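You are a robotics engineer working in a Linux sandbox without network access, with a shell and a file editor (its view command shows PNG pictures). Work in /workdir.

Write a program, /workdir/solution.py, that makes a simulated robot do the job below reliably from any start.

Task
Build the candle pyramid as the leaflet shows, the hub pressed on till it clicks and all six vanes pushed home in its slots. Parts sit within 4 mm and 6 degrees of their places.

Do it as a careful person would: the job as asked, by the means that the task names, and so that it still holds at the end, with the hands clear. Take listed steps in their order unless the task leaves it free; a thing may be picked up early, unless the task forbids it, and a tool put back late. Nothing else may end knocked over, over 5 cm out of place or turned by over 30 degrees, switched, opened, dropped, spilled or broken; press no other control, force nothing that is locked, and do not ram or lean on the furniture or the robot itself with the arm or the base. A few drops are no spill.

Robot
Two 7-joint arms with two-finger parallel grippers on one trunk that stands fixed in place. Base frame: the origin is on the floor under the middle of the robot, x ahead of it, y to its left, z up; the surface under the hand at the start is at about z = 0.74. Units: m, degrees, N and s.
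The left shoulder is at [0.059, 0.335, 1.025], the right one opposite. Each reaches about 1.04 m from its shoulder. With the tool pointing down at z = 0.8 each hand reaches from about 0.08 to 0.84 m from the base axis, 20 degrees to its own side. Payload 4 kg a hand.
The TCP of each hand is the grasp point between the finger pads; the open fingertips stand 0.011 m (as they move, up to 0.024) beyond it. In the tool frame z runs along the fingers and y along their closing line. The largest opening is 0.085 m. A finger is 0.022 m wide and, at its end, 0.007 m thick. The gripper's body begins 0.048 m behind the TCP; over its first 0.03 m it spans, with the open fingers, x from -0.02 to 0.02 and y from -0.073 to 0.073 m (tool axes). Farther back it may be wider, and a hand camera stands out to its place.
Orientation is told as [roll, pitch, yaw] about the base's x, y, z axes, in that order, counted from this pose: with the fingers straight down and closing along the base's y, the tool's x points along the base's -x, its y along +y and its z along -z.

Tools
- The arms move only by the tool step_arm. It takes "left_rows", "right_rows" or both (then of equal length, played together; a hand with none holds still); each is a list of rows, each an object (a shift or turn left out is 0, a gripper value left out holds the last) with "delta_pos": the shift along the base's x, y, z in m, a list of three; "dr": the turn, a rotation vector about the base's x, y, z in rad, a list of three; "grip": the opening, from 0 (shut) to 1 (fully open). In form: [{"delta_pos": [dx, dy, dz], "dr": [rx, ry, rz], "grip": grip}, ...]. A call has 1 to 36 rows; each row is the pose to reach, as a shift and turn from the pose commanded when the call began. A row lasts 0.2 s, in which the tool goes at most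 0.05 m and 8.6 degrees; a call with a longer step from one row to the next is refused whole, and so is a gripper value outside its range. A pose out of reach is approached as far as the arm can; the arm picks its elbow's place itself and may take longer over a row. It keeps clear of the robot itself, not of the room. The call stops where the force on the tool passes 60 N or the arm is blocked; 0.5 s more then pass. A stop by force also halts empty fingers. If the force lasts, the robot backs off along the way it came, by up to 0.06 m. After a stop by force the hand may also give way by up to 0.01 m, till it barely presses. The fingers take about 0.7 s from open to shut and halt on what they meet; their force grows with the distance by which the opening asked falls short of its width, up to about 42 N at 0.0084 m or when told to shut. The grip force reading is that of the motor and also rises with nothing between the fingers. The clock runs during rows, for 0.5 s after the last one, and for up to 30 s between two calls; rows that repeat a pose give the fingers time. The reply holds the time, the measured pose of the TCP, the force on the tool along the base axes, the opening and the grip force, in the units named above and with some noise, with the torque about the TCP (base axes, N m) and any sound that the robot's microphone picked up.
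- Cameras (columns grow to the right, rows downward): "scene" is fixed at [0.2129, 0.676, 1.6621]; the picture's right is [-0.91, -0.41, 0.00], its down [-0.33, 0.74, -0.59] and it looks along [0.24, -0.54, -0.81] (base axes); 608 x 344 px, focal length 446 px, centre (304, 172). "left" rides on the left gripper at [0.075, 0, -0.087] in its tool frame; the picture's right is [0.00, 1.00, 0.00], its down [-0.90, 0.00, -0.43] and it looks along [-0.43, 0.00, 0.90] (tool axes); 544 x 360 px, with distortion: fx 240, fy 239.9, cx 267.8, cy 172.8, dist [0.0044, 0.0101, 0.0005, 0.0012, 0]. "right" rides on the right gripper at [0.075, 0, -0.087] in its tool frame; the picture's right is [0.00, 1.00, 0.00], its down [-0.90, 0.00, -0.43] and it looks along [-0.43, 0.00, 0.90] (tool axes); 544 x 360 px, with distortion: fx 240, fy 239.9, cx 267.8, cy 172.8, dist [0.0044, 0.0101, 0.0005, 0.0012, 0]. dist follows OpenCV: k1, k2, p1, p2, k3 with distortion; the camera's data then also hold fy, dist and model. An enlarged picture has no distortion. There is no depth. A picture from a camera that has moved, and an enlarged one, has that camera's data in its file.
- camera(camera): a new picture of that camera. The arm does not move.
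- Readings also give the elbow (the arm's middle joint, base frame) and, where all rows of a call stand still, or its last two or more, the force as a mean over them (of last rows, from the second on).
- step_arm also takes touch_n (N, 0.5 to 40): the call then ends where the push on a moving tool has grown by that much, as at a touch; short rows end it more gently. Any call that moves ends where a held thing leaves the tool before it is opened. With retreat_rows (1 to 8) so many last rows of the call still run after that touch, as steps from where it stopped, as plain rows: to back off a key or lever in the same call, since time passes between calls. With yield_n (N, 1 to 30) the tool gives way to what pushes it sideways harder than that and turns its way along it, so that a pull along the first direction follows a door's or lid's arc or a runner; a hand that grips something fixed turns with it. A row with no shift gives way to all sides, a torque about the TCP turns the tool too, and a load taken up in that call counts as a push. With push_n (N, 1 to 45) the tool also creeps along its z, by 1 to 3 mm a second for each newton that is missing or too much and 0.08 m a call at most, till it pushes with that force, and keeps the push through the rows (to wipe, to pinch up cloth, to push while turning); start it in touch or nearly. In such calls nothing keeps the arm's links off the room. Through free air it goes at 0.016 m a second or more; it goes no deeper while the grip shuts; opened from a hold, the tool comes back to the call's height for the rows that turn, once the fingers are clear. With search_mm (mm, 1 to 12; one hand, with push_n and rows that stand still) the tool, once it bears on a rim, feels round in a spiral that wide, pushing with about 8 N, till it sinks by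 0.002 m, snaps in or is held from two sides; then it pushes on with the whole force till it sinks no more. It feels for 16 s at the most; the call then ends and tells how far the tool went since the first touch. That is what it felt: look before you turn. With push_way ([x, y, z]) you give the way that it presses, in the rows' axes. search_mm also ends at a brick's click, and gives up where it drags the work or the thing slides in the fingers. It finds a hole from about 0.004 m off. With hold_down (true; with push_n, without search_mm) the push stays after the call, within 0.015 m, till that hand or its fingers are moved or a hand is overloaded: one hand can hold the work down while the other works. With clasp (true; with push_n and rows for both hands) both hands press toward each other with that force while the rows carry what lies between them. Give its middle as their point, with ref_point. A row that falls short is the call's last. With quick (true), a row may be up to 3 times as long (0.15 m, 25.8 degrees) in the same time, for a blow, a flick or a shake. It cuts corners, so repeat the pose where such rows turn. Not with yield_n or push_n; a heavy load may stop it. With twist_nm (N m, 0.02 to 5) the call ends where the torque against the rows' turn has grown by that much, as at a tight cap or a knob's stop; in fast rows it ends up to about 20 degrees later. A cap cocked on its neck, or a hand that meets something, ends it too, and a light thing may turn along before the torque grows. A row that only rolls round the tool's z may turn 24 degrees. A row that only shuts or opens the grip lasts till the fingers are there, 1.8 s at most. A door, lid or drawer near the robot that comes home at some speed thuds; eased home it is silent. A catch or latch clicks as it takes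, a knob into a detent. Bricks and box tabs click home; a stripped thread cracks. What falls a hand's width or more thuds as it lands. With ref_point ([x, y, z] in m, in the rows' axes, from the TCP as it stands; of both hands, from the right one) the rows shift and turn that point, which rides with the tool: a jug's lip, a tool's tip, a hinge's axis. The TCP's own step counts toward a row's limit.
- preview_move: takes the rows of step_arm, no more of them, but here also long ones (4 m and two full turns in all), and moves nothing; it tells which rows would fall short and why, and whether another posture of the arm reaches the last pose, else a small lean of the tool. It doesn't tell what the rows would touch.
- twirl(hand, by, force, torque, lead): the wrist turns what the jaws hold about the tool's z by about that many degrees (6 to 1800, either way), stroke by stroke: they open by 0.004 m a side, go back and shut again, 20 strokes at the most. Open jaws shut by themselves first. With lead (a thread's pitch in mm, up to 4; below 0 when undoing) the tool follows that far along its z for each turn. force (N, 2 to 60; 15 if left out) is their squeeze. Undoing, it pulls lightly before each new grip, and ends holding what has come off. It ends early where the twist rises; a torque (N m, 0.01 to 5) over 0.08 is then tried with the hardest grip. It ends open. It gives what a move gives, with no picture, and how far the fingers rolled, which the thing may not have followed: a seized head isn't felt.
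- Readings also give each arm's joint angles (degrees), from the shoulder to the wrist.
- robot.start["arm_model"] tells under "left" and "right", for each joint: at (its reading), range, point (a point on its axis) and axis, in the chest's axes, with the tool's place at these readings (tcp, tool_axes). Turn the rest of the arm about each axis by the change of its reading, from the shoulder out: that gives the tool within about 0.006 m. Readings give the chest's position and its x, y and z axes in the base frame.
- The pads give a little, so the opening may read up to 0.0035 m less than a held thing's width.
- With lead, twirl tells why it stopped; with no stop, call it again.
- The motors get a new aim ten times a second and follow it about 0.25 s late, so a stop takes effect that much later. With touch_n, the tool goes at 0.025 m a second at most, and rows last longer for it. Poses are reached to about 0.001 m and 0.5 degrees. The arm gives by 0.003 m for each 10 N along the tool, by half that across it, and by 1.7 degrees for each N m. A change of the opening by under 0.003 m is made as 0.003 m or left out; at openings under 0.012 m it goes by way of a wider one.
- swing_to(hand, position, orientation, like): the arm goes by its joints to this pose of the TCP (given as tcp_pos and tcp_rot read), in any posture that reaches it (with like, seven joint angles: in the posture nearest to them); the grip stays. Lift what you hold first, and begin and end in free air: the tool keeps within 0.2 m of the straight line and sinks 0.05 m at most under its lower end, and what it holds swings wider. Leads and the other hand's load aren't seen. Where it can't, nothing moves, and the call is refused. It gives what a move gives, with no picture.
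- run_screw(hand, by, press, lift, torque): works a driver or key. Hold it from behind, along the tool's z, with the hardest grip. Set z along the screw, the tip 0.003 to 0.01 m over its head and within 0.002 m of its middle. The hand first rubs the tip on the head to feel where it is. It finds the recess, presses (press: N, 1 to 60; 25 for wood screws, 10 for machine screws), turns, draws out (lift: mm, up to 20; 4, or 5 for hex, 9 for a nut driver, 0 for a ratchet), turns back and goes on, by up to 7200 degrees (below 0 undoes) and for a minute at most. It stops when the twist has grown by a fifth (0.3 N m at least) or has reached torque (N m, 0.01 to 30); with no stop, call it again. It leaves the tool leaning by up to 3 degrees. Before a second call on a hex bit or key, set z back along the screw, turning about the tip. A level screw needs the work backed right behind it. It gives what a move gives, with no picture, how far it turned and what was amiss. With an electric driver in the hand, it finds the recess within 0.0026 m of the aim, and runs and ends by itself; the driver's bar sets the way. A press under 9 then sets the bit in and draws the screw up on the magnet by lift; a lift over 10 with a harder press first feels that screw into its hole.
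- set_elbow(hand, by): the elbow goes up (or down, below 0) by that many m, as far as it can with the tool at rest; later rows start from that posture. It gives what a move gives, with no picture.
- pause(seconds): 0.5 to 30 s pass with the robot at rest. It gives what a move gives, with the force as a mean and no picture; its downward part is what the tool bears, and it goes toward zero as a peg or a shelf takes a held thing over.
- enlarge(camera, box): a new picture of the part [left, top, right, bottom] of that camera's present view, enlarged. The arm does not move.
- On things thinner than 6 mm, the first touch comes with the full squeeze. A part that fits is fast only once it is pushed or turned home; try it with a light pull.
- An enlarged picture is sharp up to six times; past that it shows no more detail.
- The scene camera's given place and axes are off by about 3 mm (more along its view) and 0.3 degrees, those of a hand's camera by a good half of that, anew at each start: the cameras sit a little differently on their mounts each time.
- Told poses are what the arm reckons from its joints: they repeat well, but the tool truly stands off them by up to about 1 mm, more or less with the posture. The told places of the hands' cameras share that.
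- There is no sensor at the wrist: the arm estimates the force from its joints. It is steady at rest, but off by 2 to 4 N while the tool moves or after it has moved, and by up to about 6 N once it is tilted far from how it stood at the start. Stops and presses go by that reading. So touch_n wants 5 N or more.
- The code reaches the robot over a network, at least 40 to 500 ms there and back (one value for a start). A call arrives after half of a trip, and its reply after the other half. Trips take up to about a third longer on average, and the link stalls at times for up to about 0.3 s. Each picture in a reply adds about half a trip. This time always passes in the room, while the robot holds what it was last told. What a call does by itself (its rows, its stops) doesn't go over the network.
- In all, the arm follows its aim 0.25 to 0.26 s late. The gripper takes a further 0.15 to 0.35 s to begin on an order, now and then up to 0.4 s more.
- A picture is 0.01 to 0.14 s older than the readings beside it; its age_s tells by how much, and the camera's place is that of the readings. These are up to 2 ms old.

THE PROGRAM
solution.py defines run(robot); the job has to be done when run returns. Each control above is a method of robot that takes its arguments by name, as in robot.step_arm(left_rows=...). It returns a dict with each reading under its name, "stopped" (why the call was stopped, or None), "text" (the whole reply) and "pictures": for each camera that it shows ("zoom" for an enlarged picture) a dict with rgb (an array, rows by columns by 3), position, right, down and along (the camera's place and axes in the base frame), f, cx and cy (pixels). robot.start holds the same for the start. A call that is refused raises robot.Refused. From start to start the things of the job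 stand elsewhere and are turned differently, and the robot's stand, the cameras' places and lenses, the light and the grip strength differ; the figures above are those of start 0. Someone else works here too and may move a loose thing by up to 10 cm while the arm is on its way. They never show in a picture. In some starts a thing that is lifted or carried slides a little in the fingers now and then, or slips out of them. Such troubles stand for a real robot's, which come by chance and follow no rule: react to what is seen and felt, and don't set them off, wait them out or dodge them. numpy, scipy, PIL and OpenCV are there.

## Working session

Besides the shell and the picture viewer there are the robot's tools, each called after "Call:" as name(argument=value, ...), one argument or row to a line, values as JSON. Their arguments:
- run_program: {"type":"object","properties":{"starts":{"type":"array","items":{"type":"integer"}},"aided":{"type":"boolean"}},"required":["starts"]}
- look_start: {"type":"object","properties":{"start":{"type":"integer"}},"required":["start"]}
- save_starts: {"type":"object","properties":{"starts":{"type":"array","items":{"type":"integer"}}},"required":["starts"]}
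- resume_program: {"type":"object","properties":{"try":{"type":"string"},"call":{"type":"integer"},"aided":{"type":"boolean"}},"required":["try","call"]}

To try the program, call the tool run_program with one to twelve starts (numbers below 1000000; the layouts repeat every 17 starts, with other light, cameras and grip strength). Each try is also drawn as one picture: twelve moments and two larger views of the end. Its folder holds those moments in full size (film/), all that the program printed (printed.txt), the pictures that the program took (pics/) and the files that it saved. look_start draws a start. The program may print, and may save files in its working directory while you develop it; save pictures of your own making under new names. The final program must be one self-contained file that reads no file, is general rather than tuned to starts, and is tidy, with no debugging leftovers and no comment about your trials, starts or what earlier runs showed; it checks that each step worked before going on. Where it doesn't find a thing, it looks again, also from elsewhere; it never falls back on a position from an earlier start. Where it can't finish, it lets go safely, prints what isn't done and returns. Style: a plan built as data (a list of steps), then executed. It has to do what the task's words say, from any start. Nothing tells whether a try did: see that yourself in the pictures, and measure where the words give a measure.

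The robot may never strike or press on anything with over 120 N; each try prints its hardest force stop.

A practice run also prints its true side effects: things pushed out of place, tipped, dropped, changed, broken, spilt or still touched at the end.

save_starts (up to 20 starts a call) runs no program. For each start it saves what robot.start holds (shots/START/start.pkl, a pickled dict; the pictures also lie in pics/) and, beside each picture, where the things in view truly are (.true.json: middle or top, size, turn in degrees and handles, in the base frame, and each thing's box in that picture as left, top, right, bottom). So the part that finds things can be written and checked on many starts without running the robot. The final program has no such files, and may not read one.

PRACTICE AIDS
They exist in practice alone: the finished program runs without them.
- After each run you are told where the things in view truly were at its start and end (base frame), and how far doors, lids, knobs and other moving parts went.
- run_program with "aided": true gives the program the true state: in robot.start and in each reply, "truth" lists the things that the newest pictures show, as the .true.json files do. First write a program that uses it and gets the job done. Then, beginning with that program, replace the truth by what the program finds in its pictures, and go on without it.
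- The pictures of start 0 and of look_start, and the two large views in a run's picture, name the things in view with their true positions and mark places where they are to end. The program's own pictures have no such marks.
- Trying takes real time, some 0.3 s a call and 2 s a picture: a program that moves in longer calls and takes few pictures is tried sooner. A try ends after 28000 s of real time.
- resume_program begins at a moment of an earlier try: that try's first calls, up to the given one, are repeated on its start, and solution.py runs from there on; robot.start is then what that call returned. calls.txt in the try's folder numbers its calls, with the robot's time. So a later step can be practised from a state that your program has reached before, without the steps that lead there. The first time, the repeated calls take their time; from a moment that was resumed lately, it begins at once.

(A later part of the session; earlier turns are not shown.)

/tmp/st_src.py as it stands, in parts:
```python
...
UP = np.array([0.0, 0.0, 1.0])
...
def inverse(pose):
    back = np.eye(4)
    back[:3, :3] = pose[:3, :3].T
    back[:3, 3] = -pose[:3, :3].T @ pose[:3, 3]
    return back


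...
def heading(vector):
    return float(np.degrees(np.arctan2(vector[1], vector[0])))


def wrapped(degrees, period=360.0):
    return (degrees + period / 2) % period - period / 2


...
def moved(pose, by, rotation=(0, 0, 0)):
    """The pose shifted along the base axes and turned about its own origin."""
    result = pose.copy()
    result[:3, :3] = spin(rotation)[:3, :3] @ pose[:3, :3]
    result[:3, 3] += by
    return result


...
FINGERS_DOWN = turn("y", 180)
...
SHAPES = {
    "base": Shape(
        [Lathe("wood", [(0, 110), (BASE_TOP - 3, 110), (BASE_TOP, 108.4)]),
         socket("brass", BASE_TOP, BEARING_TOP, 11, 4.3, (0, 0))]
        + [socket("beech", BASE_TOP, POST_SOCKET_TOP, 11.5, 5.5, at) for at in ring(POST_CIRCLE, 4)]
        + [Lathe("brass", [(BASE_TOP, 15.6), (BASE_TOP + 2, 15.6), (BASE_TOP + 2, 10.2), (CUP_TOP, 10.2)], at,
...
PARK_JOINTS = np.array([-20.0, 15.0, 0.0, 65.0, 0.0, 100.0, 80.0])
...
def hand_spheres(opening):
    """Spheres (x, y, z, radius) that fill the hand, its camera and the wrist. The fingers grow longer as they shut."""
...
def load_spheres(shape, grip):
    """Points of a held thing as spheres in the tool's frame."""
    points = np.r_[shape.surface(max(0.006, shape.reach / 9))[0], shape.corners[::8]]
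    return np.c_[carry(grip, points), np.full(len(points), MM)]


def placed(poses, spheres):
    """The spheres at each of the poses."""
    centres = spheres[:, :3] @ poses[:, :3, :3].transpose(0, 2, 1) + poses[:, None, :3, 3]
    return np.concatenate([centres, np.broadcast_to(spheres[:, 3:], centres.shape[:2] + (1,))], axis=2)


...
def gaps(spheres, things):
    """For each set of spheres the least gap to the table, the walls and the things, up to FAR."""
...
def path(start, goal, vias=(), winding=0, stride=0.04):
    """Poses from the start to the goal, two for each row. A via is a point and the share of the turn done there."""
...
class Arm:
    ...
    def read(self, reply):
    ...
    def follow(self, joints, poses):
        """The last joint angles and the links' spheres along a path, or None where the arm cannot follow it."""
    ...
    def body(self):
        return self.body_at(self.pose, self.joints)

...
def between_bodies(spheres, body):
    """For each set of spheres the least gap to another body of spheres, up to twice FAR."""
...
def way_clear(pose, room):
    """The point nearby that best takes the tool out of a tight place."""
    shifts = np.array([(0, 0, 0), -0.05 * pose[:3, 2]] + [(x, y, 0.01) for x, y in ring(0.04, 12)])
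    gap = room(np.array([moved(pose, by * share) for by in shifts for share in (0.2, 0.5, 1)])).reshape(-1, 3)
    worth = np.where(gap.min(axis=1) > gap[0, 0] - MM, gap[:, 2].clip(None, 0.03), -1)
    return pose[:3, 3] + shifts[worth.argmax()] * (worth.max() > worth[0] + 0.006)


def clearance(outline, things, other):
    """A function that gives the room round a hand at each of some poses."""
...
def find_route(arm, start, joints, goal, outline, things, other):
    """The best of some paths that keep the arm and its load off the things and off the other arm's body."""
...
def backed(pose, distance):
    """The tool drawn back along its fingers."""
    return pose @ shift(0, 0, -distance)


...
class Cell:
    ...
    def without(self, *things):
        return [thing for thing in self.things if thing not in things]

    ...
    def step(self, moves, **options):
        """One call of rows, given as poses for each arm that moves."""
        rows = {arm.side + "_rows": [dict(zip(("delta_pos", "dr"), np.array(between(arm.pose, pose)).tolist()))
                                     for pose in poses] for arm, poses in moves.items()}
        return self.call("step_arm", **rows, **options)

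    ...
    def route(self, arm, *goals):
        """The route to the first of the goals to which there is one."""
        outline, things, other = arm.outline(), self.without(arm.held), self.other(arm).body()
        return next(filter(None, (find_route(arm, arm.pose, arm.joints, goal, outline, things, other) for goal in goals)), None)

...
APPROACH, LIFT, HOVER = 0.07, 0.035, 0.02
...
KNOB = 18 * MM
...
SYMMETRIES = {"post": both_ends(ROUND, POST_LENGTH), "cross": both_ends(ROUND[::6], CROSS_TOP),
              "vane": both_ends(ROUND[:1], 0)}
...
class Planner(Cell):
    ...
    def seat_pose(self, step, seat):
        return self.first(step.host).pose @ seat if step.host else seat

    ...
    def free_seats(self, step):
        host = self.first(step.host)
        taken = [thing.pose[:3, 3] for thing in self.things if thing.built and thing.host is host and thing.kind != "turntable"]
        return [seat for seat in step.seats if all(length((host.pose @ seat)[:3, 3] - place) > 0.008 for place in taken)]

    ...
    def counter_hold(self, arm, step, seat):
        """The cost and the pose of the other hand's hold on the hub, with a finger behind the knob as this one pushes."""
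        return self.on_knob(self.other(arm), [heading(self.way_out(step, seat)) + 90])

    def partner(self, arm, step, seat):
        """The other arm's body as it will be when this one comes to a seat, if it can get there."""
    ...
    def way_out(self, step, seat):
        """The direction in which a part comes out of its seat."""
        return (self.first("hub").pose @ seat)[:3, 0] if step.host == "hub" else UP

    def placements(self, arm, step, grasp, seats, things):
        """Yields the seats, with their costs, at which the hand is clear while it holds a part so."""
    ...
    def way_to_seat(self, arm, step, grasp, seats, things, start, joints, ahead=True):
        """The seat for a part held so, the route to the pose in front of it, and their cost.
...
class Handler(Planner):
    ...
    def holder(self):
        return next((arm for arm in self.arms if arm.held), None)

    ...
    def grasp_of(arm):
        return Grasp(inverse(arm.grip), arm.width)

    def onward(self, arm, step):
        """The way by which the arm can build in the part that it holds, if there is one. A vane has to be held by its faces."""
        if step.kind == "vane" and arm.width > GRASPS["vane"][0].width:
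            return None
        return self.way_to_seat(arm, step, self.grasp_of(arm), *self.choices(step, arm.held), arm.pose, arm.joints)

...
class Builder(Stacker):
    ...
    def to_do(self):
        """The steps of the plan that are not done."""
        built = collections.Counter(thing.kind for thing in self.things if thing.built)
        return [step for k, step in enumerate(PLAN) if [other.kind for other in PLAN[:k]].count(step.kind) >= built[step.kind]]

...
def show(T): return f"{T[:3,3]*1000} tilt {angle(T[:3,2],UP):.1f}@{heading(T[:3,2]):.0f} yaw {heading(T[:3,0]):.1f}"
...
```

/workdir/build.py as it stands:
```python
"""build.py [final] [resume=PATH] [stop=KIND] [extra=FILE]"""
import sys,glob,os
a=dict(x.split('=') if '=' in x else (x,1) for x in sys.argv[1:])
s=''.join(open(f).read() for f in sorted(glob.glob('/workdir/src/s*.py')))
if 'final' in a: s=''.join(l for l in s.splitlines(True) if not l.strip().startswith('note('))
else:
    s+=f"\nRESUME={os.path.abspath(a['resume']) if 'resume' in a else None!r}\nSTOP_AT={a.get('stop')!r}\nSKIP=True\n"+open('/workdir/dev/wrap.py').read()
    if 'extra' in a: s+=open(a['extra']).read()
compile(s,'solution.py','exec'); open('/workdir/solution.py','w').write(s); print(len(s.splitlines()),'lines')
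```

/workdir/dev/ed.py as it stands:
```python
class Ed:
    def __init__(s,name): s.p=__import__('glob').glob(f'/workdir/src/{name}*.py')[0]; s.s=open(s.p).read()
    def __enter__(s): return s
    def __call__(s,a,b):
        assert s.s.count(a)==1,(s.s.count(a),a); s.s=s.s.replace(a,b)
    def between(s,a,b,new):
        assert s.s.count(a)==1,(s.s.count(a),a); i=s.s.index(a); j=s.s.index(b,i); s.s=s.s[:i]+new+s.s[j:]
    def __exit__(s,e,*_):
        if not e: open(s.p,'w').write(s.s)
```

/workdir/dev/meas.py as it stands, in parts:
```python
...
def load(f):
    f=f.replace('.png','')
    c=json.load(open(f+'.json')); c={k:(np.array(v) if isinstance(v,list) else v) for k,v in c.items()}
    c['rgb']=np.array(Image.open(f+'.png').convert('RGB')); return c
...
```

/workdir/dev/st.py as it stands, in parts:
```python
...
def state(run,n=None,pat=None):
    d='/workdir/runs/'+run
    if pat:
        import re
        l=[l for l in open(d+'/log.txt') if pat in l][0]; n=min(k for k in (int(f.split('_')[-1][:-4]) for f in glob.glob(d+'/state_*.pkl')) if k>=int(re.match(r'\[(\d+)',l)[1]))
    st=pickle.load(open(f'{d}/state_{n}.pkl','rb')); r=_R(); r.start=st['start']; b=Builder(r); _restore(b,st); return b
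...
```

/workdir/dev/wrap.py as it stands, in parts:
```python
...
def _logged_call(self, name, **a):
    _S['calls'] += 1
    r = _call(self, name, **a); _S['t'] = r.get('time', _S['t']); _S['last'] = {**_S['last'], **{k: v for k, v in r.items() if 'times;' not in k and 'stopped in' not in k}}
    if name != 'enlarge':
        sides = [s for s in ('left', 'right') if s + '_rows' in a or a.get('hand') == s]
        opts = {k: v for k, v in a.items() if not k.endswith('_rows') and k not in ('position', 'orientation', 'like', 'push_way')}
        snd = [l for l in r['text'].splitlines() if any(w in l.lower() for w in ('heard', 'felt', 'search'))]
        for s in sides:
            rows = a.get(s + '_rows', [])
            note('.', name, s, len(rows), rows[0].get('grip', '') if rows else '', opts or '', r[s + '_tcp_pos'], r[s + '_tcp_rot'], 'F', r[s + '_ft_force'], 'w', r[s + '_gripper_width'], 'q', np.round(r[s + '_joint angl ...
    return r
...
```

```bash
cd /workdir && sed -n 288,335p runs/fake_starts70/log.txt | cut -c1-150; cat dev/wrap.py | head -120 | cut -c1-200
```

```text
[230 516s c31] . step_arm right 1 0.24705882352941172  [0.4537, -0.4717, 1.1763] [-0.01, 0.0, -120.0] F [-1.0, -0.2, 1.7] w 0.020999999999999998 q [-2
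[231 521s c31] . step_arm right 21   [0.5306, 0.0456, 1.0581] [14.48, -43.25, -7.53] F [-1.0, -0.2, 1.7] w 0.020999999999999998 q [ 32  21 -26  98  62
[232 522s c31] . step_arm right 1   [0.5307, 0.0456, 1.0581] [14.47, -43.25, -7.54] F [-1.0, -0.2, 1.7] w 0.020999999999999998 q [ 32  21 -26  98  62 
[233 523s c31] . step_arm right 3   [0.5499, 0.0501, 1.0383] [14.47, -43.26, -7.53] F [-1.0, -0.2, 1.7] w 0.020999999999999998 q [ 32  24 -25  97  65 
[234 525s c31] . step_arm right 4  {'touch_n': 10} [0.5789, 0.0569, 1.0087] [14.47, -43.25, -7.54] F [-1.0, -0.2, 1.7] w 0.020999999999999998 q [ 33  
[235 525s c31] . step_arm right 1 0.0  [0.5789, 0.0569, 1.0087] [14.47, -43.25, -7.54] F [-1.0, -0.2, 1.7] w 0.003 q [ 33  29 -23  95  69  38  79] 
[236 526s c31] . step_arm left 1 0.4823529411764706  [0.5907, 0.0892, 0.967] [-28.73, -78.02, -58.24] F [0.4, 0.6, 1.1] w 0.041 q [  2  54  15  91 -87
[237 528s c31] . step_arm left 6   [0.5877, 0.158, 0.9798] [-28.73, -78.02, -58.24] F [0.4, 0.6, 1.1] w 0.041 q [ -4  53  17  89 -82 100 -41] 
[238 533s c31] . step_arm left 21   [0.4939, 0.3777, 1.1173] [23.13, 6.01, 168.73] F [0.4, 0.6, 1.1] w 0.041 q [ -6  21  25  73 -30  98  41] 
[239 536s c31] . step_arm left 10   [0.4538, 0.4719, 1.1764] [-0.0, 0.01, 120.0] F [0.4, 0.6, 1.1] w 0.041 q [ -6  15  20  66  -5 100  85] 
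[240 541s c32] . step_arm right 21   [0.4538, -0.4717, 1.1763] [0.0, 0.01, -119.99] F [-1.0, -0.2, 1.7] w 0.003 q [-28  16 -12  65   3 100  77] 
[241 542s c32] . step_arm right 1   [0.4538, -0.4718, 1.1763] [0.0, 0.0, -120.0] F [-1.0, -0.2, 1.7] w 0.003 q [-28  16 -12  65   3 100  77] 
[242 543s c32] . step_arm left 1 0.4235294117647059  [0.4538, 0.4719, 1.1764] [-0.0, 0.01, 120.0] F [0.4, 0.6, 1.1] w 0.036000000000000004 q [ -6  15 
[243 547s c32] . step_arm left 18   [0.4066, -0.1171, 1.057] [-0.0, 0.0, -10.99] F [0.4, 0.6, 1.1] w 0.036000000000000004 q [ 44  38 -19  52  12  91 1
[244 548s c32] . step_arm left 4   [0.4067, -0.1171, 1.027] [-0.0, 0.0, -10.99] F [0.4, 0.6, 1.1] w 0.036000000000000004 q [ 43  38 -19  57  12  86 13
[245 550s c32] . step_arm left 4  {'touch_n': 8} [0.4066, -0.117, 0.997] [-0.0, 0.0, -10.98] F [0.4, 0.6, 1.1] w 0.036000000000000004 q [ 43  39 -19  
[246 551s c32] . step_arm left 3   [0.4066, -0.117, 0.997] [-0.0, 0.0, 4.02] F [0.4, 0.6, 1.1] w 0.036000000000000004 q [ 45  39 -15  62  10  81 118] 
[247 552s c32] . step_arm left 1 0.17647058823529413  [0.4066, -0.117, 0.997] [-0.0, 0.0, 4.02] F [0.4, 0.6, 1.1] w 0.015000000000000003 q [ 45  39 -1
[248 553s c32] . step_arm left 3   [0.4066, -0.117, 0.997] [-0.0, 0.0, -10.98] F [0.4, 0.6, 1.1] w 0.015000000000000003 q [ 43  39 -19  62  12  81 131
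[249 554s c32] . step_arm left 1 0.3294117647058824  [0.4066, -0.117, 0.997] [-0.0, 0.0, -10.98] F [0.4, 0.6, 1.1] w 0.028000000000000008 q [ 43  39 -
[250 555s c32] . step_arm left 1   [0.4066, -0.117, 0.997] [-0.0, 0.0, -10.98] F [0.4, 0.6, 1.1] w 0.028000000000000008 q [ 43  39 -19  62  12  81 131
[251 556s c32] . step_arm left 1 0.0  [0.4066, -0.117, 0.997] [-0.0, 0.0, -10.98] F [0.4, 0.6, 1.1] w 0.018 q [ 43  39 -19  62  12  81 131] 
[251 556s c32] TROUBLE there is no free way for the vane | in go_to_seat < bring < slot_in < carry_out < work < trial < wo
[252 557s c32] . step_arm left 1 0.3294117647058823  [0.4066, -0.117, 0.997] [-0.0, 0.0, -10.98] F [0.4, 0.6, 1.1] w 0.027999999999999997 q [ 43  39 -
[253 559s c32] . step_arm left 6   [0.4066, -0.117, 1.067] [-0.0, 0.0, -10.98] F [0.4, 0.6, 1.1] w 0.027999999999999997 q [ 44  38 -19  50  12  93 132
[253 559s c32] RECOVER False
[254 560s c32] . step_arm right 1 0.0  [0.4538, -0.4718, 1.1763] [0.0, 0.0, -120.0] F [-1.0, -0.2, 1.7] w 0.003 q [-28  16 -12  65   3 100  77] 
[255 561s c32] . step_arm left 1 0.44705882352941173  [0.4066, -0.117, 1.067] [-0.0, 0.0, -10.98] F [0.4, 0.6, 1.1] w 0.038 q [ 44  38 -19  50  12  93
[256 565s c32] . step_arm left 18   [0.4537, 0.4718, 1.1763] [-0.01, 0.01, 120.0] F [0.4, 0.6, 1.1] w 0.038 q [ -6  15  20  66  -5 100  85] 
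[256 565s c32] ===== STEP vane
[257 566s c32] . step_arm left 1 0.4235294117647059  [0.4537, 0.4718, 1.1763] [-0.01, 0.01, 120.0] F [0.4, 0.6, 1.1] w 0.036000000000000004 q [ -6  15
[258 570s c32] . step_arm left 17   [0.4067, -0.1171, 1.057] [-0.0, 0.0, 4.01] F [0.4, 0.6, 1.1] w 0.036000000000000004 q [ 45  38 -17  52  10  91 118
[259 571s c32] . step_arm left 4   [0.4066, -0.117, 1.027] [-0.0, 0.0, 4.01] F [0.4, 0.6, 1.1] w 0.036000000000000004 q [ 44  38 -17  57  11  86 117] 
[260 573s c32] . step_arm left 4  {'touch_n': 8} [0.4066, -0.1171, 0.997] [-0.0, 0.0, 4.01] F [0.4, 0.6, 1.1] w 0.036000000000000004 q [ 44  39 -17  6
[261 574s c32] . step_arm left 3   [0.4066, -0.1171, 0.997] [-0.0, 0.0, -10.99] F [0.4, 0.6, 1.1] w 0.036000000000000004 q [ 42  39 -21  62  13  81 13
[262 575s c32] . step_arm left 1 0.17647058823529413  [0.4066, -0.1171, 0.997] [-0.0, 0.0, -10.99] F [0.4, 0.6, 1.1] w 0.015000000000000003 q [ 42  39
[263 576s c32] . step_arm left 3   [0.4066, -0.1171, 0.997] [-0.0, 0.0, 4.01] F [0.4, 0.6, 1.1] w 0.015000000000000003 q [ 44  39 -17  62  11  81 117]
[264 577s c32] . step_arm left 1 0.3294117647058824  [0.4066, -0.1171, 0.997] [-0.0, 0.0, 4.01] F [0.4, 0.6, 1.1] w 0.028000000000000008 q [ 44  39 -1
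[265 578s c32] . step_arm left 1   [0.4066, -0.1171, 0.997] [-0.0, 0.0, 4.01] F [0.4, 0.6, 1.1] w 0.028000000000000008 q [ 44  39 -17  62  11  81 117]
[266 579s c32] . step_arm left 1 0.0  [0.4066, -0.1171, 0.997] [-0.0, 0.0, 4.01] F [0.4, 0.6, 1.1] w 0.018 q [ 44  39 -17  62  11  81 117] 
[266 579s c32] TROUBLE there is no free way for the vane | in go_to_seat < bring < slot_in < carry_out < work < trial < wo
[267 580s c32] . step_arm left 1 0.3294117647058823  [0.4066, -0.1171, 0.997] [-0.0, 0.0, 4.01] F [0.4, 0.6, 1.1] w 0.027999999999999997 q [ 44  39 -1
[268 582s c32] . step_arm left 6   [0.4066, -0.1171, 1.067] [-0.0, 0.0, 4.01] F [0.4, 0.6, 1.1] w 0.027999999999999997 q [ 45  38 -17  50  10  93 118]
[268 582s c32] RECOVER False
[269 583s c32] . step_arm right 1 0.0  [0.4538, -0.4718, 1.1763] [0.0, 0.0, -120.0] F [-1.0, -0.2, 1.7] w 0.003 q [-28  16 -12  65   3 100  77] 
[270 584s c32] . step_arm left 1 0.44705882352941173  [0.4066, -0.1171, 1.067] [-0.0, 0.0, 4.01] F [0.4, 0.6, 1.1] w 0.038 q [ 45  38 -17  50  10  93 
[271 588s c32] . step_arm left 17   [0.4538, 0.4719, 1.1764] [-0.01, 0.01, 120.01] F [0.4, 0.6, 1.1] w 0.038 q [ -7  15  19  66  -5 100  85] 
[271 588s c32] ===== STEP vane


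# ================= dev wrapper
import pickle, time, os, traceback
np.set_printoptions(precision=2, suppress=True, linewidth=200)
_T0 = time.process_time(); _S = dict(calls=0, t=0.0, views=0, fits=[], robot=None)
def note(*a):
    with open('log.txt', 'a') as f: print(f"[{_S['calls']} {_S['t']:.0f}s c{time.process_time()-_T0:.0f}]", *a, file=f)
def show(T): return f"{T[:3,3]*1000} tilt {angle(T[:3,2],UP):.1f}@{heading(T[:3,2]):.0f} yaw {heading(T[:3,0]):.1f}"
def _kind(shape): return next((k for k, v in SHAPES.items() if v is shape), '?')
_call = Cell.call
def _logged_call(self, name, **a):
    _S['calls'] += 1
    r = _call(self, name, **a); _S['t'] = r.get('time', _S['t']); _S['last'] = {**_S['last'], **{k: v for k, v in r.items() if 'times;' not in k and 'stopped in' not in k}}
    if name != 'enlarge':
        sides = [s for s in ('left', 'right') if s + '_rows' in a or a.get('hand') == s]
        opts = {k: v for k, v in a.items() if not k.endswith('_rows') and k not in ('position', 'orientation', 'like', 'push_way')}
        snd = [l for l in r['text'].splitlines() if any(w in l.lower() for w in ('heard', 'felt', 'search'))]
        for s in sides:
            rows = a.get(s + '_rows', [])
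            note('.', name, s, len(rows), rows[0].get('grip', '') if rows else '', opts or '', r[s + '_tcp_pos'], r[s + '_tcp_rot'], 'F', r[s + '_ft_force'], 'w', r[s + '_gripper_width'], 'q', np.roun
    return r
Cell.call = _logged_call
_look = Cell.look
def _logged_look(self, arm, points=None):
    v = _look(self, arm, points)
    for h, a in zip(v.hands, self.arms): h.opening = a.opening
    v.n = _S['calls']; v.truth = _S['last'].get('truth'); return v
Cell.look = _logged_look
def _keep(tag, kind, start, m, views, others):
    by, ro = between(start, m.pose); c = SHAPES[kind].middle
    note(tag, kind, 'q %.2f n %d' % (m.quality, m.count), 'views', [v.n for v in views], 'moved', (carry(m.pose, c) - carry(start, c)) * 1000, np.degrees(ro), '->', show(m.pose))
    _S['fits'].append(dict(tag=tag, kind=kind, start=start, pose=m.pose, q=m.quality, call=_S['calls'], others=[(t.kind, t.pose) for t in others if t.kind in SHAPES],
        views=[dict(n=v.n, side=v.side, camera=v.camera, told=v.told, f=v.f, centre=v.centre, hands=[(h.pose, h.opening) for h in v.hands]) for v in views]))
_depth = [0]
def _wrapfit(name):
    f = globals()[name]
    def g(*a, **k):
        _depth[0] += 1
        try: m = f(*a, **k)
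        finally: _depth[0] -= 1
        if not _depth[0]:
            if name == 'fit' and _S.get('many') is not None: _S['many'].append((a, m))
            elif name == 'fit': _keep(name, _kind(a[0]), a[1], m, a[2], a[4] if len(a) > 4 else ())
            elif name == 'identify': _keep(name, a[0], a[1][0], m, a[2], a[3])
            elif name == 'fit_turned': _keep(name, a[0], a[1], m, a[2], a[4])
            else: note(name, show(m[0]), {s: np.r_[e[:3, 3] * 1000, np.degrees(between(np.eye(4), e)[1])] for s, e in m[1].items()})
        return m
    globals()[name] = g
for _n in ('fit', 'identify', 'fit_turned', 'mounting_errors'): _wrapfit(_n)
_search = search
def search(kind, *a):
    r = _search(kind, *a); note('search', kind, len(r), *([show(r[0])] if r else [])); return r
_Trouble_init = Trouble.__init__
def _trouble(self, *a): Exception.__init__(self, *a); note('TROUBLE', *a, '| in', ' < '.join(x.name for x in traceback.extract_stack()[-2::-1] if x.name not in ('g', '_logged_step', '_logged_call'))[:
Trouble.__init__ = _trouble
def _state(b):
    ix = lambda t: b.things.index(t) if t in b.things else None
    return dict(start=_S['start'], room=b.room.__dict__, call=_S['calls'], things=[dict(kind=t.kind, pose=t.pose, host=ix(t.host), built=t.built, sure=t.sure) for t in b.things],
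                arms=[dict(held=ix(a.held), grip=a.grip, width=a.width, camera_error=a.camera_error) for a in b.arms], reading={k: v for k, v in _S['last'].items() if k not in ('pictures', 'truth')})
def _restore(b, st):
    b.room = Room.__new__(Room); b.room.__dict__ = st.get('room') or dict(gains=st['gains'], corner=np.array([.24, -.675])); b.room.overhang = .06; b.things = [Thing(t['kind'], t['pose']) for t in st[
    for t, d in zip(b.things, st['things']): t.host, t.built, t.sure = None if d['host'] is None else b.things[d['host']], d['built'], d['sure']
    for a, d in zip(b.arms, st['arms']):
        a.held, a.grip, a.width, a.camera_error = None if d['held'] is None else b.things[d['held']], d['grip'], d['width'], d['camera_error']; a.read(st['reading'])
    b.surveyed = True; b.overviews = 1
_carry_out = Builder.carry_out
def _logged_step(self, step):
    pickle.dump(_state(self), open(f"state_{_S['calls']}.pkl", 'wb')); note('===== STEP', step.kind)
    if step.kind == STOP_AT: raise SystemExit
    return _carry_out(self, step)
Builder.carry_out = _logged_step
class _Proxy:
    def __init__(s, robot, start): s._r, s.start = robot, start
    def __getattr__(s, n): return getattr(s._r, n)
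_run = run
def run(robot):
    global PLAN
    _S['start'] = _S['last'] = robot.start
    if RESUME:
        st = pickle.load(open(RESUME, 'rb')); _S['start'] = st['start']; _S['calls'] = st['call']; _S['last'] = st['reading']
        robot = _Proxy(robot, st['start']); Cell.survey = lambda self: _restore(self, st)
    try: _run(robot)
    except SystemExit: pass
    except Exception: note(traceback.format_exc()); print(traceback.format_exc().splitlines()[-1][-150:])
    finally: pickle.dump(_S['fits'], open('fits.pkl', 'wb')); note('END')
def _wrapmany(name):
    f = getattr(Builder, name)
    def g(self, *a, **k):
        _S['many'] = []
        try: return f(self, *a, **k)
        finally:
            many, _S['many'] = _S['many'], None
            if name == 'gauge_rotor' and many: many = many[1:] or many
            if many:
                x, m = max(many, key=lambda p: p[1].quality); _keep(f'{name}[{len(many)}]', _kind(x[0]) if _kind(x[0]) != '?' else 'hub', many[0][0][1], m, x[2], x[4])
    setattr(Builder, name, g)
for _n in ('find_in_hand', 'gauge_rotor'): _wrapmany(_n)
_grasp = Builder.grasp
def _logged_grasp(self, arm, part, grasp):
    note('GRASP', arm.side, part.kind, show(part.pose), 'lean %.0f' % angle((part.pose @ grasp.pose)[:3, 2], -UP), 'vs axis %.0f' % angle(grasp.pose[:3, 2], -UP), 'cost %.1f room %.0f' % (grasp.cost, 
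Builder.grasp = _logged_grasp
_recover = Builder.recover
def _logged_recover(self, let_down):
    pickle.dump(_state(self), open(f"state_{_S['calls']}.pkl", 'wb')); note('RECOVER', bool(let_down)); return _recover(self, let_down)
Builder.recover = _logged_recover
```

```bash
cd /workdir/dev && cat > /tmp/t70.py <<'E'
import sys; sys.path.insert(0,'/workdir/dev')
from rt import *
b=state('fake_starts70',256); step=b.to_do()[0]; arm=b.holder(); holder=b.other(arm)
way=b.onward(arm,step); seat=way[0]; print('station',heading(b.way_out(step,seat)), 'cost',way[2], show(b.seat_pose(step,seat)))
hold=b.counter_hold(arm,step,seat)[1]; print('hold',show(hold))
other=b.partner(arm,step,seat)
g=b.grasp_of(arm); tool=b.seat_pose(step,seat)@g.pose; print('tool',show(tool))
st=pickle.load(open('/workdir/runs/fake_starts70/state_268.pkl','rb'))
b2=state('fake_starts70',268); arm2=b2.holder(); h2=b2.other(arm2)
# put holder back at hold
f=h2.follow(h2.joints,path(h2.pose,moved(h2.pose,-UP*0.07))); h2.joints=f[0]; h2.pose=moved(h2.pose,-UP*0.07); h2.opening=0.018
print('holder',show(h2.pose),np.degrees(h2.joints).round())
slots=b2.free_seats(step); print([round(heading(b2.way_out(step,s))) for s in slots])
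slot=min(slots,key=lambda s:abs(wrapped(heading(b2.way_out(step,s))-heading(b.way_out(step,seat)))))
seats=[slot@own for own in SYMMETRIES['vane']]
things=b2.without(arm2.held)
for s,c in b2.placements(arm2,step,g,seats,things):
    tool=b2.seat_pose(step,s)@g.pose; hover=moved(tool,b2.way_out(step,s)*(step.depth+HOVER))
    outline=np.r_[hand_spheres(g.width), load_spheres(SHAPES['vane'],inverse(g.pose))]
    print(c,show(tool),explain(arm2,arm2.pose,arm2.joints,hover,outline,things,h2.body()), between_bodies(placed(tool[None],hand_spheres(g.width)),h2.body()))
    print(' w/ partner', explain(arm2,arm2.pose,arm2.joints,hover,outline,things,other))
E
python3 /tmp/t70.py
```

```text
station -85.98761420768861 cost 1.4485829721236299 [ 407.54 -130.03  960.8 ] tilt 45.0@-176 yaw -86.0
hold [ 406.63 -117.06  997.  ] tilt 180.0@4 yaw -176.0
tool [ 426.22 -216.15  973.41] tilt 122.8@134 yaw 63.3
holder [ 406.6 -117.1  997. ] tilt 180.0@4 yaw -176.0 [ 44.  39. -17.  62.  11.  81. 117.]
[94, 154, -146, -86, -26, 34]
1.2287942248136003 [ 426.22 -216.15  973.41] tilt 122.8@134 yaw 63.3 ('OK', array([-23.,  48., -22.,  78., -21., 101.,  83.]), np.float64(0.22)) [0.05]
 w/ partner ('OK', array([-23.,  48., -22.,  78., -21., 101.,  83.]), np.float64(0.22))
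```

```bash
cd /workdir/dev && cat >> /tmp/t70.py <<'E'
print(b2.way_to_seat(arm2,step,g,seats,things,arm2.pose,arm2.joints,ahead=False))
r=find_route(arm2,arm2.pose,arm2.joints,hover,outline,things,h2.body())
f=arm2.follow(r.joints,np.concatenate([path(hover,tool),path(tool,backed(tool,APPROACH))]))
print(f and [(t.kind,round(gaps(f[1],[t]).min(),4)) for t in b2.things if gaps(f[1],[t]).min()<0.03])
r=find_route(arm2,arm2.park,np.radians(PARK_JOINTS),hover,outline,things,h2.body())
f=arm2.follow(r.joints,np.concatenate([path(hover,tool),path(tool,backed(tool,APPROACH))]))
print(f and [(t.kind,round(gaps(f[1],[t]).min(),4)) for t in b2.things if gaps(f[1],[t]).min()<0.03])
E
python3 /tmp/t70.py | tail -3
```

```text
None
[('vane', np.float64(-0.004))]
[('vane', np.float64(0.0066))]
```

```bash
cd /workdir/dev && python3 - <<'E'
from ed import Ed
with Ed('s7') as r:
    r("return followed if followed and gaps(followed[1], self.things).min() > 0 else None",
      "return followed if followed and gaps(followed[1], self.without(*(hand.held for hand in self.arms))).min() > 0 else None")
    r("near, hand_spheres(2 * KNOB), self.things, arm.parked)","near, hand_spheres(2 * KNOB), self.without(arm.held), arm.parked)")
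E
timeout 560 python3 fake.py s70 s71; cd ..; python3 build.py
```

```text
s70 ok sim 1378s cpu 37s grasps 21
    1x turntable: (fake) hands -16 mm in play < look_from < peer < sight < <lambda> < bring <
    1x turntable: (fake) hands -16 mm in play < park < sight < <lambda> < bring < build_in < 
s71 ok sim 1293s cpu 45s grasps 20
2468 lines
```

```bash
cd /workdir && grep -n -B9 -A4 "hands -16" runs/fake_starts70/log.txt | cut -c1-200 | sed 's/F \[[^]]*\]//' | head -40
```

```text
5-[3 6s c1] . step_arm left 1 0.2823529411764706  [0.4427, 0.5462, 0.947] [0.0, 45.0, 150.0]  w 0.024 q [-59  25   0 115 -58  57 130] 
6-[4 11s c1] . step_arm left 21   [0.5388, 0.4253, 1.0215] [0.95, 17.98, -126.88]  w 0.024 q [  5  17  11  94  11  57 -53] 
7-[5 13s c1] . step_arm left 6   [0.5487, 0.4371, 0.974] [0.95, 17.97, -126.88]  w 0.024 q [  3  21  11  97  11  49 -53] 
8-[6 14s c1] . step_arm left 3   [0.5543, 0.4438, 0.9474] [0.95, 17.98, -126.88]  w 0.024 q [  2  24  11  99  11  45 -53] 
9-[7 15s c1] . step_arm left 4  {'touch_n': 10} [0.5627, 0.4537, 0.9074] [0.95, 17.97, -126.88]  w 0.024 q [  1  28  11 101  11  39 -52] 
10-[8 16s c1] . step_arm left 1 0.0  [0.5627, 0.4537, 0.9074] [0.95, 17.97, -126.88]  w 0.006 q [  1  28  11 101  11  39 -52] 
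11-[9 18s c1] . step_arm left 6   [0.5627, 0.4537, 0.9424] [0.95, 17.97, -126.88]  w 0.006 q [  1  25  11  98  10  45 -51] 
12-[10 23s c2] . step_arm left 21   [0.4066, -0.1171, 1.111] [-0.0, 0.0, 154.02]  w 0.006 q [ 46  39 -17  40  11 102 -31] 
13-[11 25s c2] . step_arm left 8   [0.4066, -0.117, 0.971] [-0.0, 0.0, 154.01]  w 0.006 q [ 43  40 -17  65  11  77 -34] 
14:[12 25s c2] TROUBLE (fake) hands -16 mm in play < look_from < peer < sight < <lambda> < bring < build_in < carry_
15-[12 30s c2] . step_arm right 21   [0.3108, -0.1296, 1.0411] [12.97, 33.62, 172.48]  w 0.085 q [  17   11  -63  113   44   81 -107] 
16-[13 32s c2] . step_arm right 8   [0.2738, -0.0408, 1.0062] [-0.0, 45.0, 150.0]  w 0.085 q [  51   30  -52  105   53   96 -150] 
17:[14 32s c2] TROUBLE (fake) hands -16 mm in play < park < sight < <lambda> < bring < build_in < carry_out < _logge
18-[14 37s c2] . step_arm right 21   [0.385, -0.307, 1.1112] [14.33, 9.62, -153.19]  w 0.085 q [ -7  -8 -19 104   9  71  12] 
19-[15 40s c2] . step_arm right 8   [0.4538, -0.4717, 1.1764] [-0.0, 0.01, -120.0]  w 0.085 q [-21  15  -2  65   0 100  80] 
20-[16 41s c2] . step_arm left 3  {'touch_n': 10} [0.4067, -0.1171, 0.955] [-0.0, 0.0, 154.01]  w 0.006 q [ 43  40 -17  67  12  74 -34] 
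21-[17 44s c2] . step_arm left 11  {'touch_n': 8} [0.4066, -0.1171, 0.927] [-0.0, 0.0, 154.01]  w 0.006 q [ 43  41 -17  70  12  70 -34] 
```

```bash
cd /workdir/dev && cat > /tmp/t71.py <<'E'
import sys; sys.path.insert(0,'/workdir/dev')
from rt import *
b=state('fake_starts70',0); L,R=b.arms
def put(a,pos,rot,q,w):
    a.read({a.side+'_tcp_pos':pos,a.side+'_tcp_rot':rot,a.side+'_joint angles':q,a.side+'_gripper_width':w,a.side+'_ft_force':[0,0,0]})
put(L,[0.4066,-0.117,0.971],[0,0,154.01],[43,40,-17,65,11,77,-34],0.006)
put(R,[0.4538,-0.4717,1.1764],[0,0,-120],[-20,15,0,65,0,100,80],0.085)
goal=moved(FINGERS_DOWN,[0.2738,-0.0408,1.0062],Rotation.from_euler('xyz',[0,45,150],degrees=True).as_rotvec())
r=b.route(R,goal); P=np.array(r.rows); print(len(P))
other=L.body(); sp=placed(P,R.outline())
print((between_bodies(sp,other)*1000).round())
print((clearance(R.outline(),b.things,other)(P)*1000).round())
k=between_bodies(sp,other).argmin(); D=cdist(sp[k][:,:3],other[:,:3])-sp[k][:,3:]-other[:,3]; i,j=np.unravel_index(D.argmin(),D.shape); print(R.outline()[i]*1000,other[j],j,len(other))
E
python3 /tmp/t71.py
```

```text
29
[ 80.  80.  80.  80.  68.  45.  34.  25.  17.   8.   1.  -3.  -6.  -7. -12. -16. -16. -14.  -9.  -2.   7.  17.  29.  41.  55.  66.  71.  65.  65.]
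[ 40.  40.  40.  40.  40.  37.  26.  17.   9.   0.  -7. -11. -14. -15. -20. -24. -24. -22. -17. -10.  -1.   9.  17.   7.  -3. -13. -23. -33. -33.]
[ 80.   0. -97.  27.] [ 0.41 -0.12  1.2   0.05] 89 103
```

```bash
cd /workdir/dev && python3 - <<'E'
from ed import Ed
with Ed('s5') as r:
    r("    a, b = way_clear(start, room), way_clear(goal, room)\n","    slope, a, b = np.maximum(0.04, -least / 0.12), way_clear(start, room), way_clear(goal, room)\n")
    r("np.minimum(least[0] + 0.04 * gone, least[1] + 0.04 * (gone[-1] - gone))","np.minimum(least[0] + slope[0] * gone, least[1] + slope[1] * (gone[-1] - gone))")
with Ed('s6') as r:
    r("        eyes, spheres = (poses @ arm.mount)[:, :3, 3], placed(poses, arm.outline())\n","        eyes = (poses @ arm.mount)[:, :3, 3]\n")
    r("costs += 100 * (np.minimum(gaps(spheres, self.things), between_bodies(spheres, partner.body())) < 0.025)","costs += 100 * (clearance(arm.outline(), self.things, partner.body())(poses) < 0.022)")
E
timeout 570 python3 fake.py s70 s72 s77 s79 80 81 L3 L11; cd ..; python3 build.py
```

```text
s70 ok sim 1426s cpu 71s grasps 22
    1x vane: the vane has to be grasped anew: hand_over < carry_out < work < trial < wor
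s72 ok sim 1322s cpu 113s grasps 20
    1x candle: the candle has to be grasped anew: hand_over < carry_out < work < trial < w
s77 ok sim 1299s cpu 56s grasps 20
    1x skep: the skep has to be grasped anew: hand_over < carry_out < work < trial < wor
s79 ok sim 1298s cpu 139s grasps 20
    1x skep: the skep has to be grasped anew: hand_over < carry_out < work < trial < wor
80 ok sim 1239s cpu 40s grasps 19
81 ok sim 1253s cpu 47s grasps 19
L3 ok sim 1343s cpu 53s grasps 20
L11 ok sim 1424s cpu 60s grasps 21
    2x skep: the skep has to be grasped anew: hand_over < carry_out < work < trial < wor
2468 lines
```

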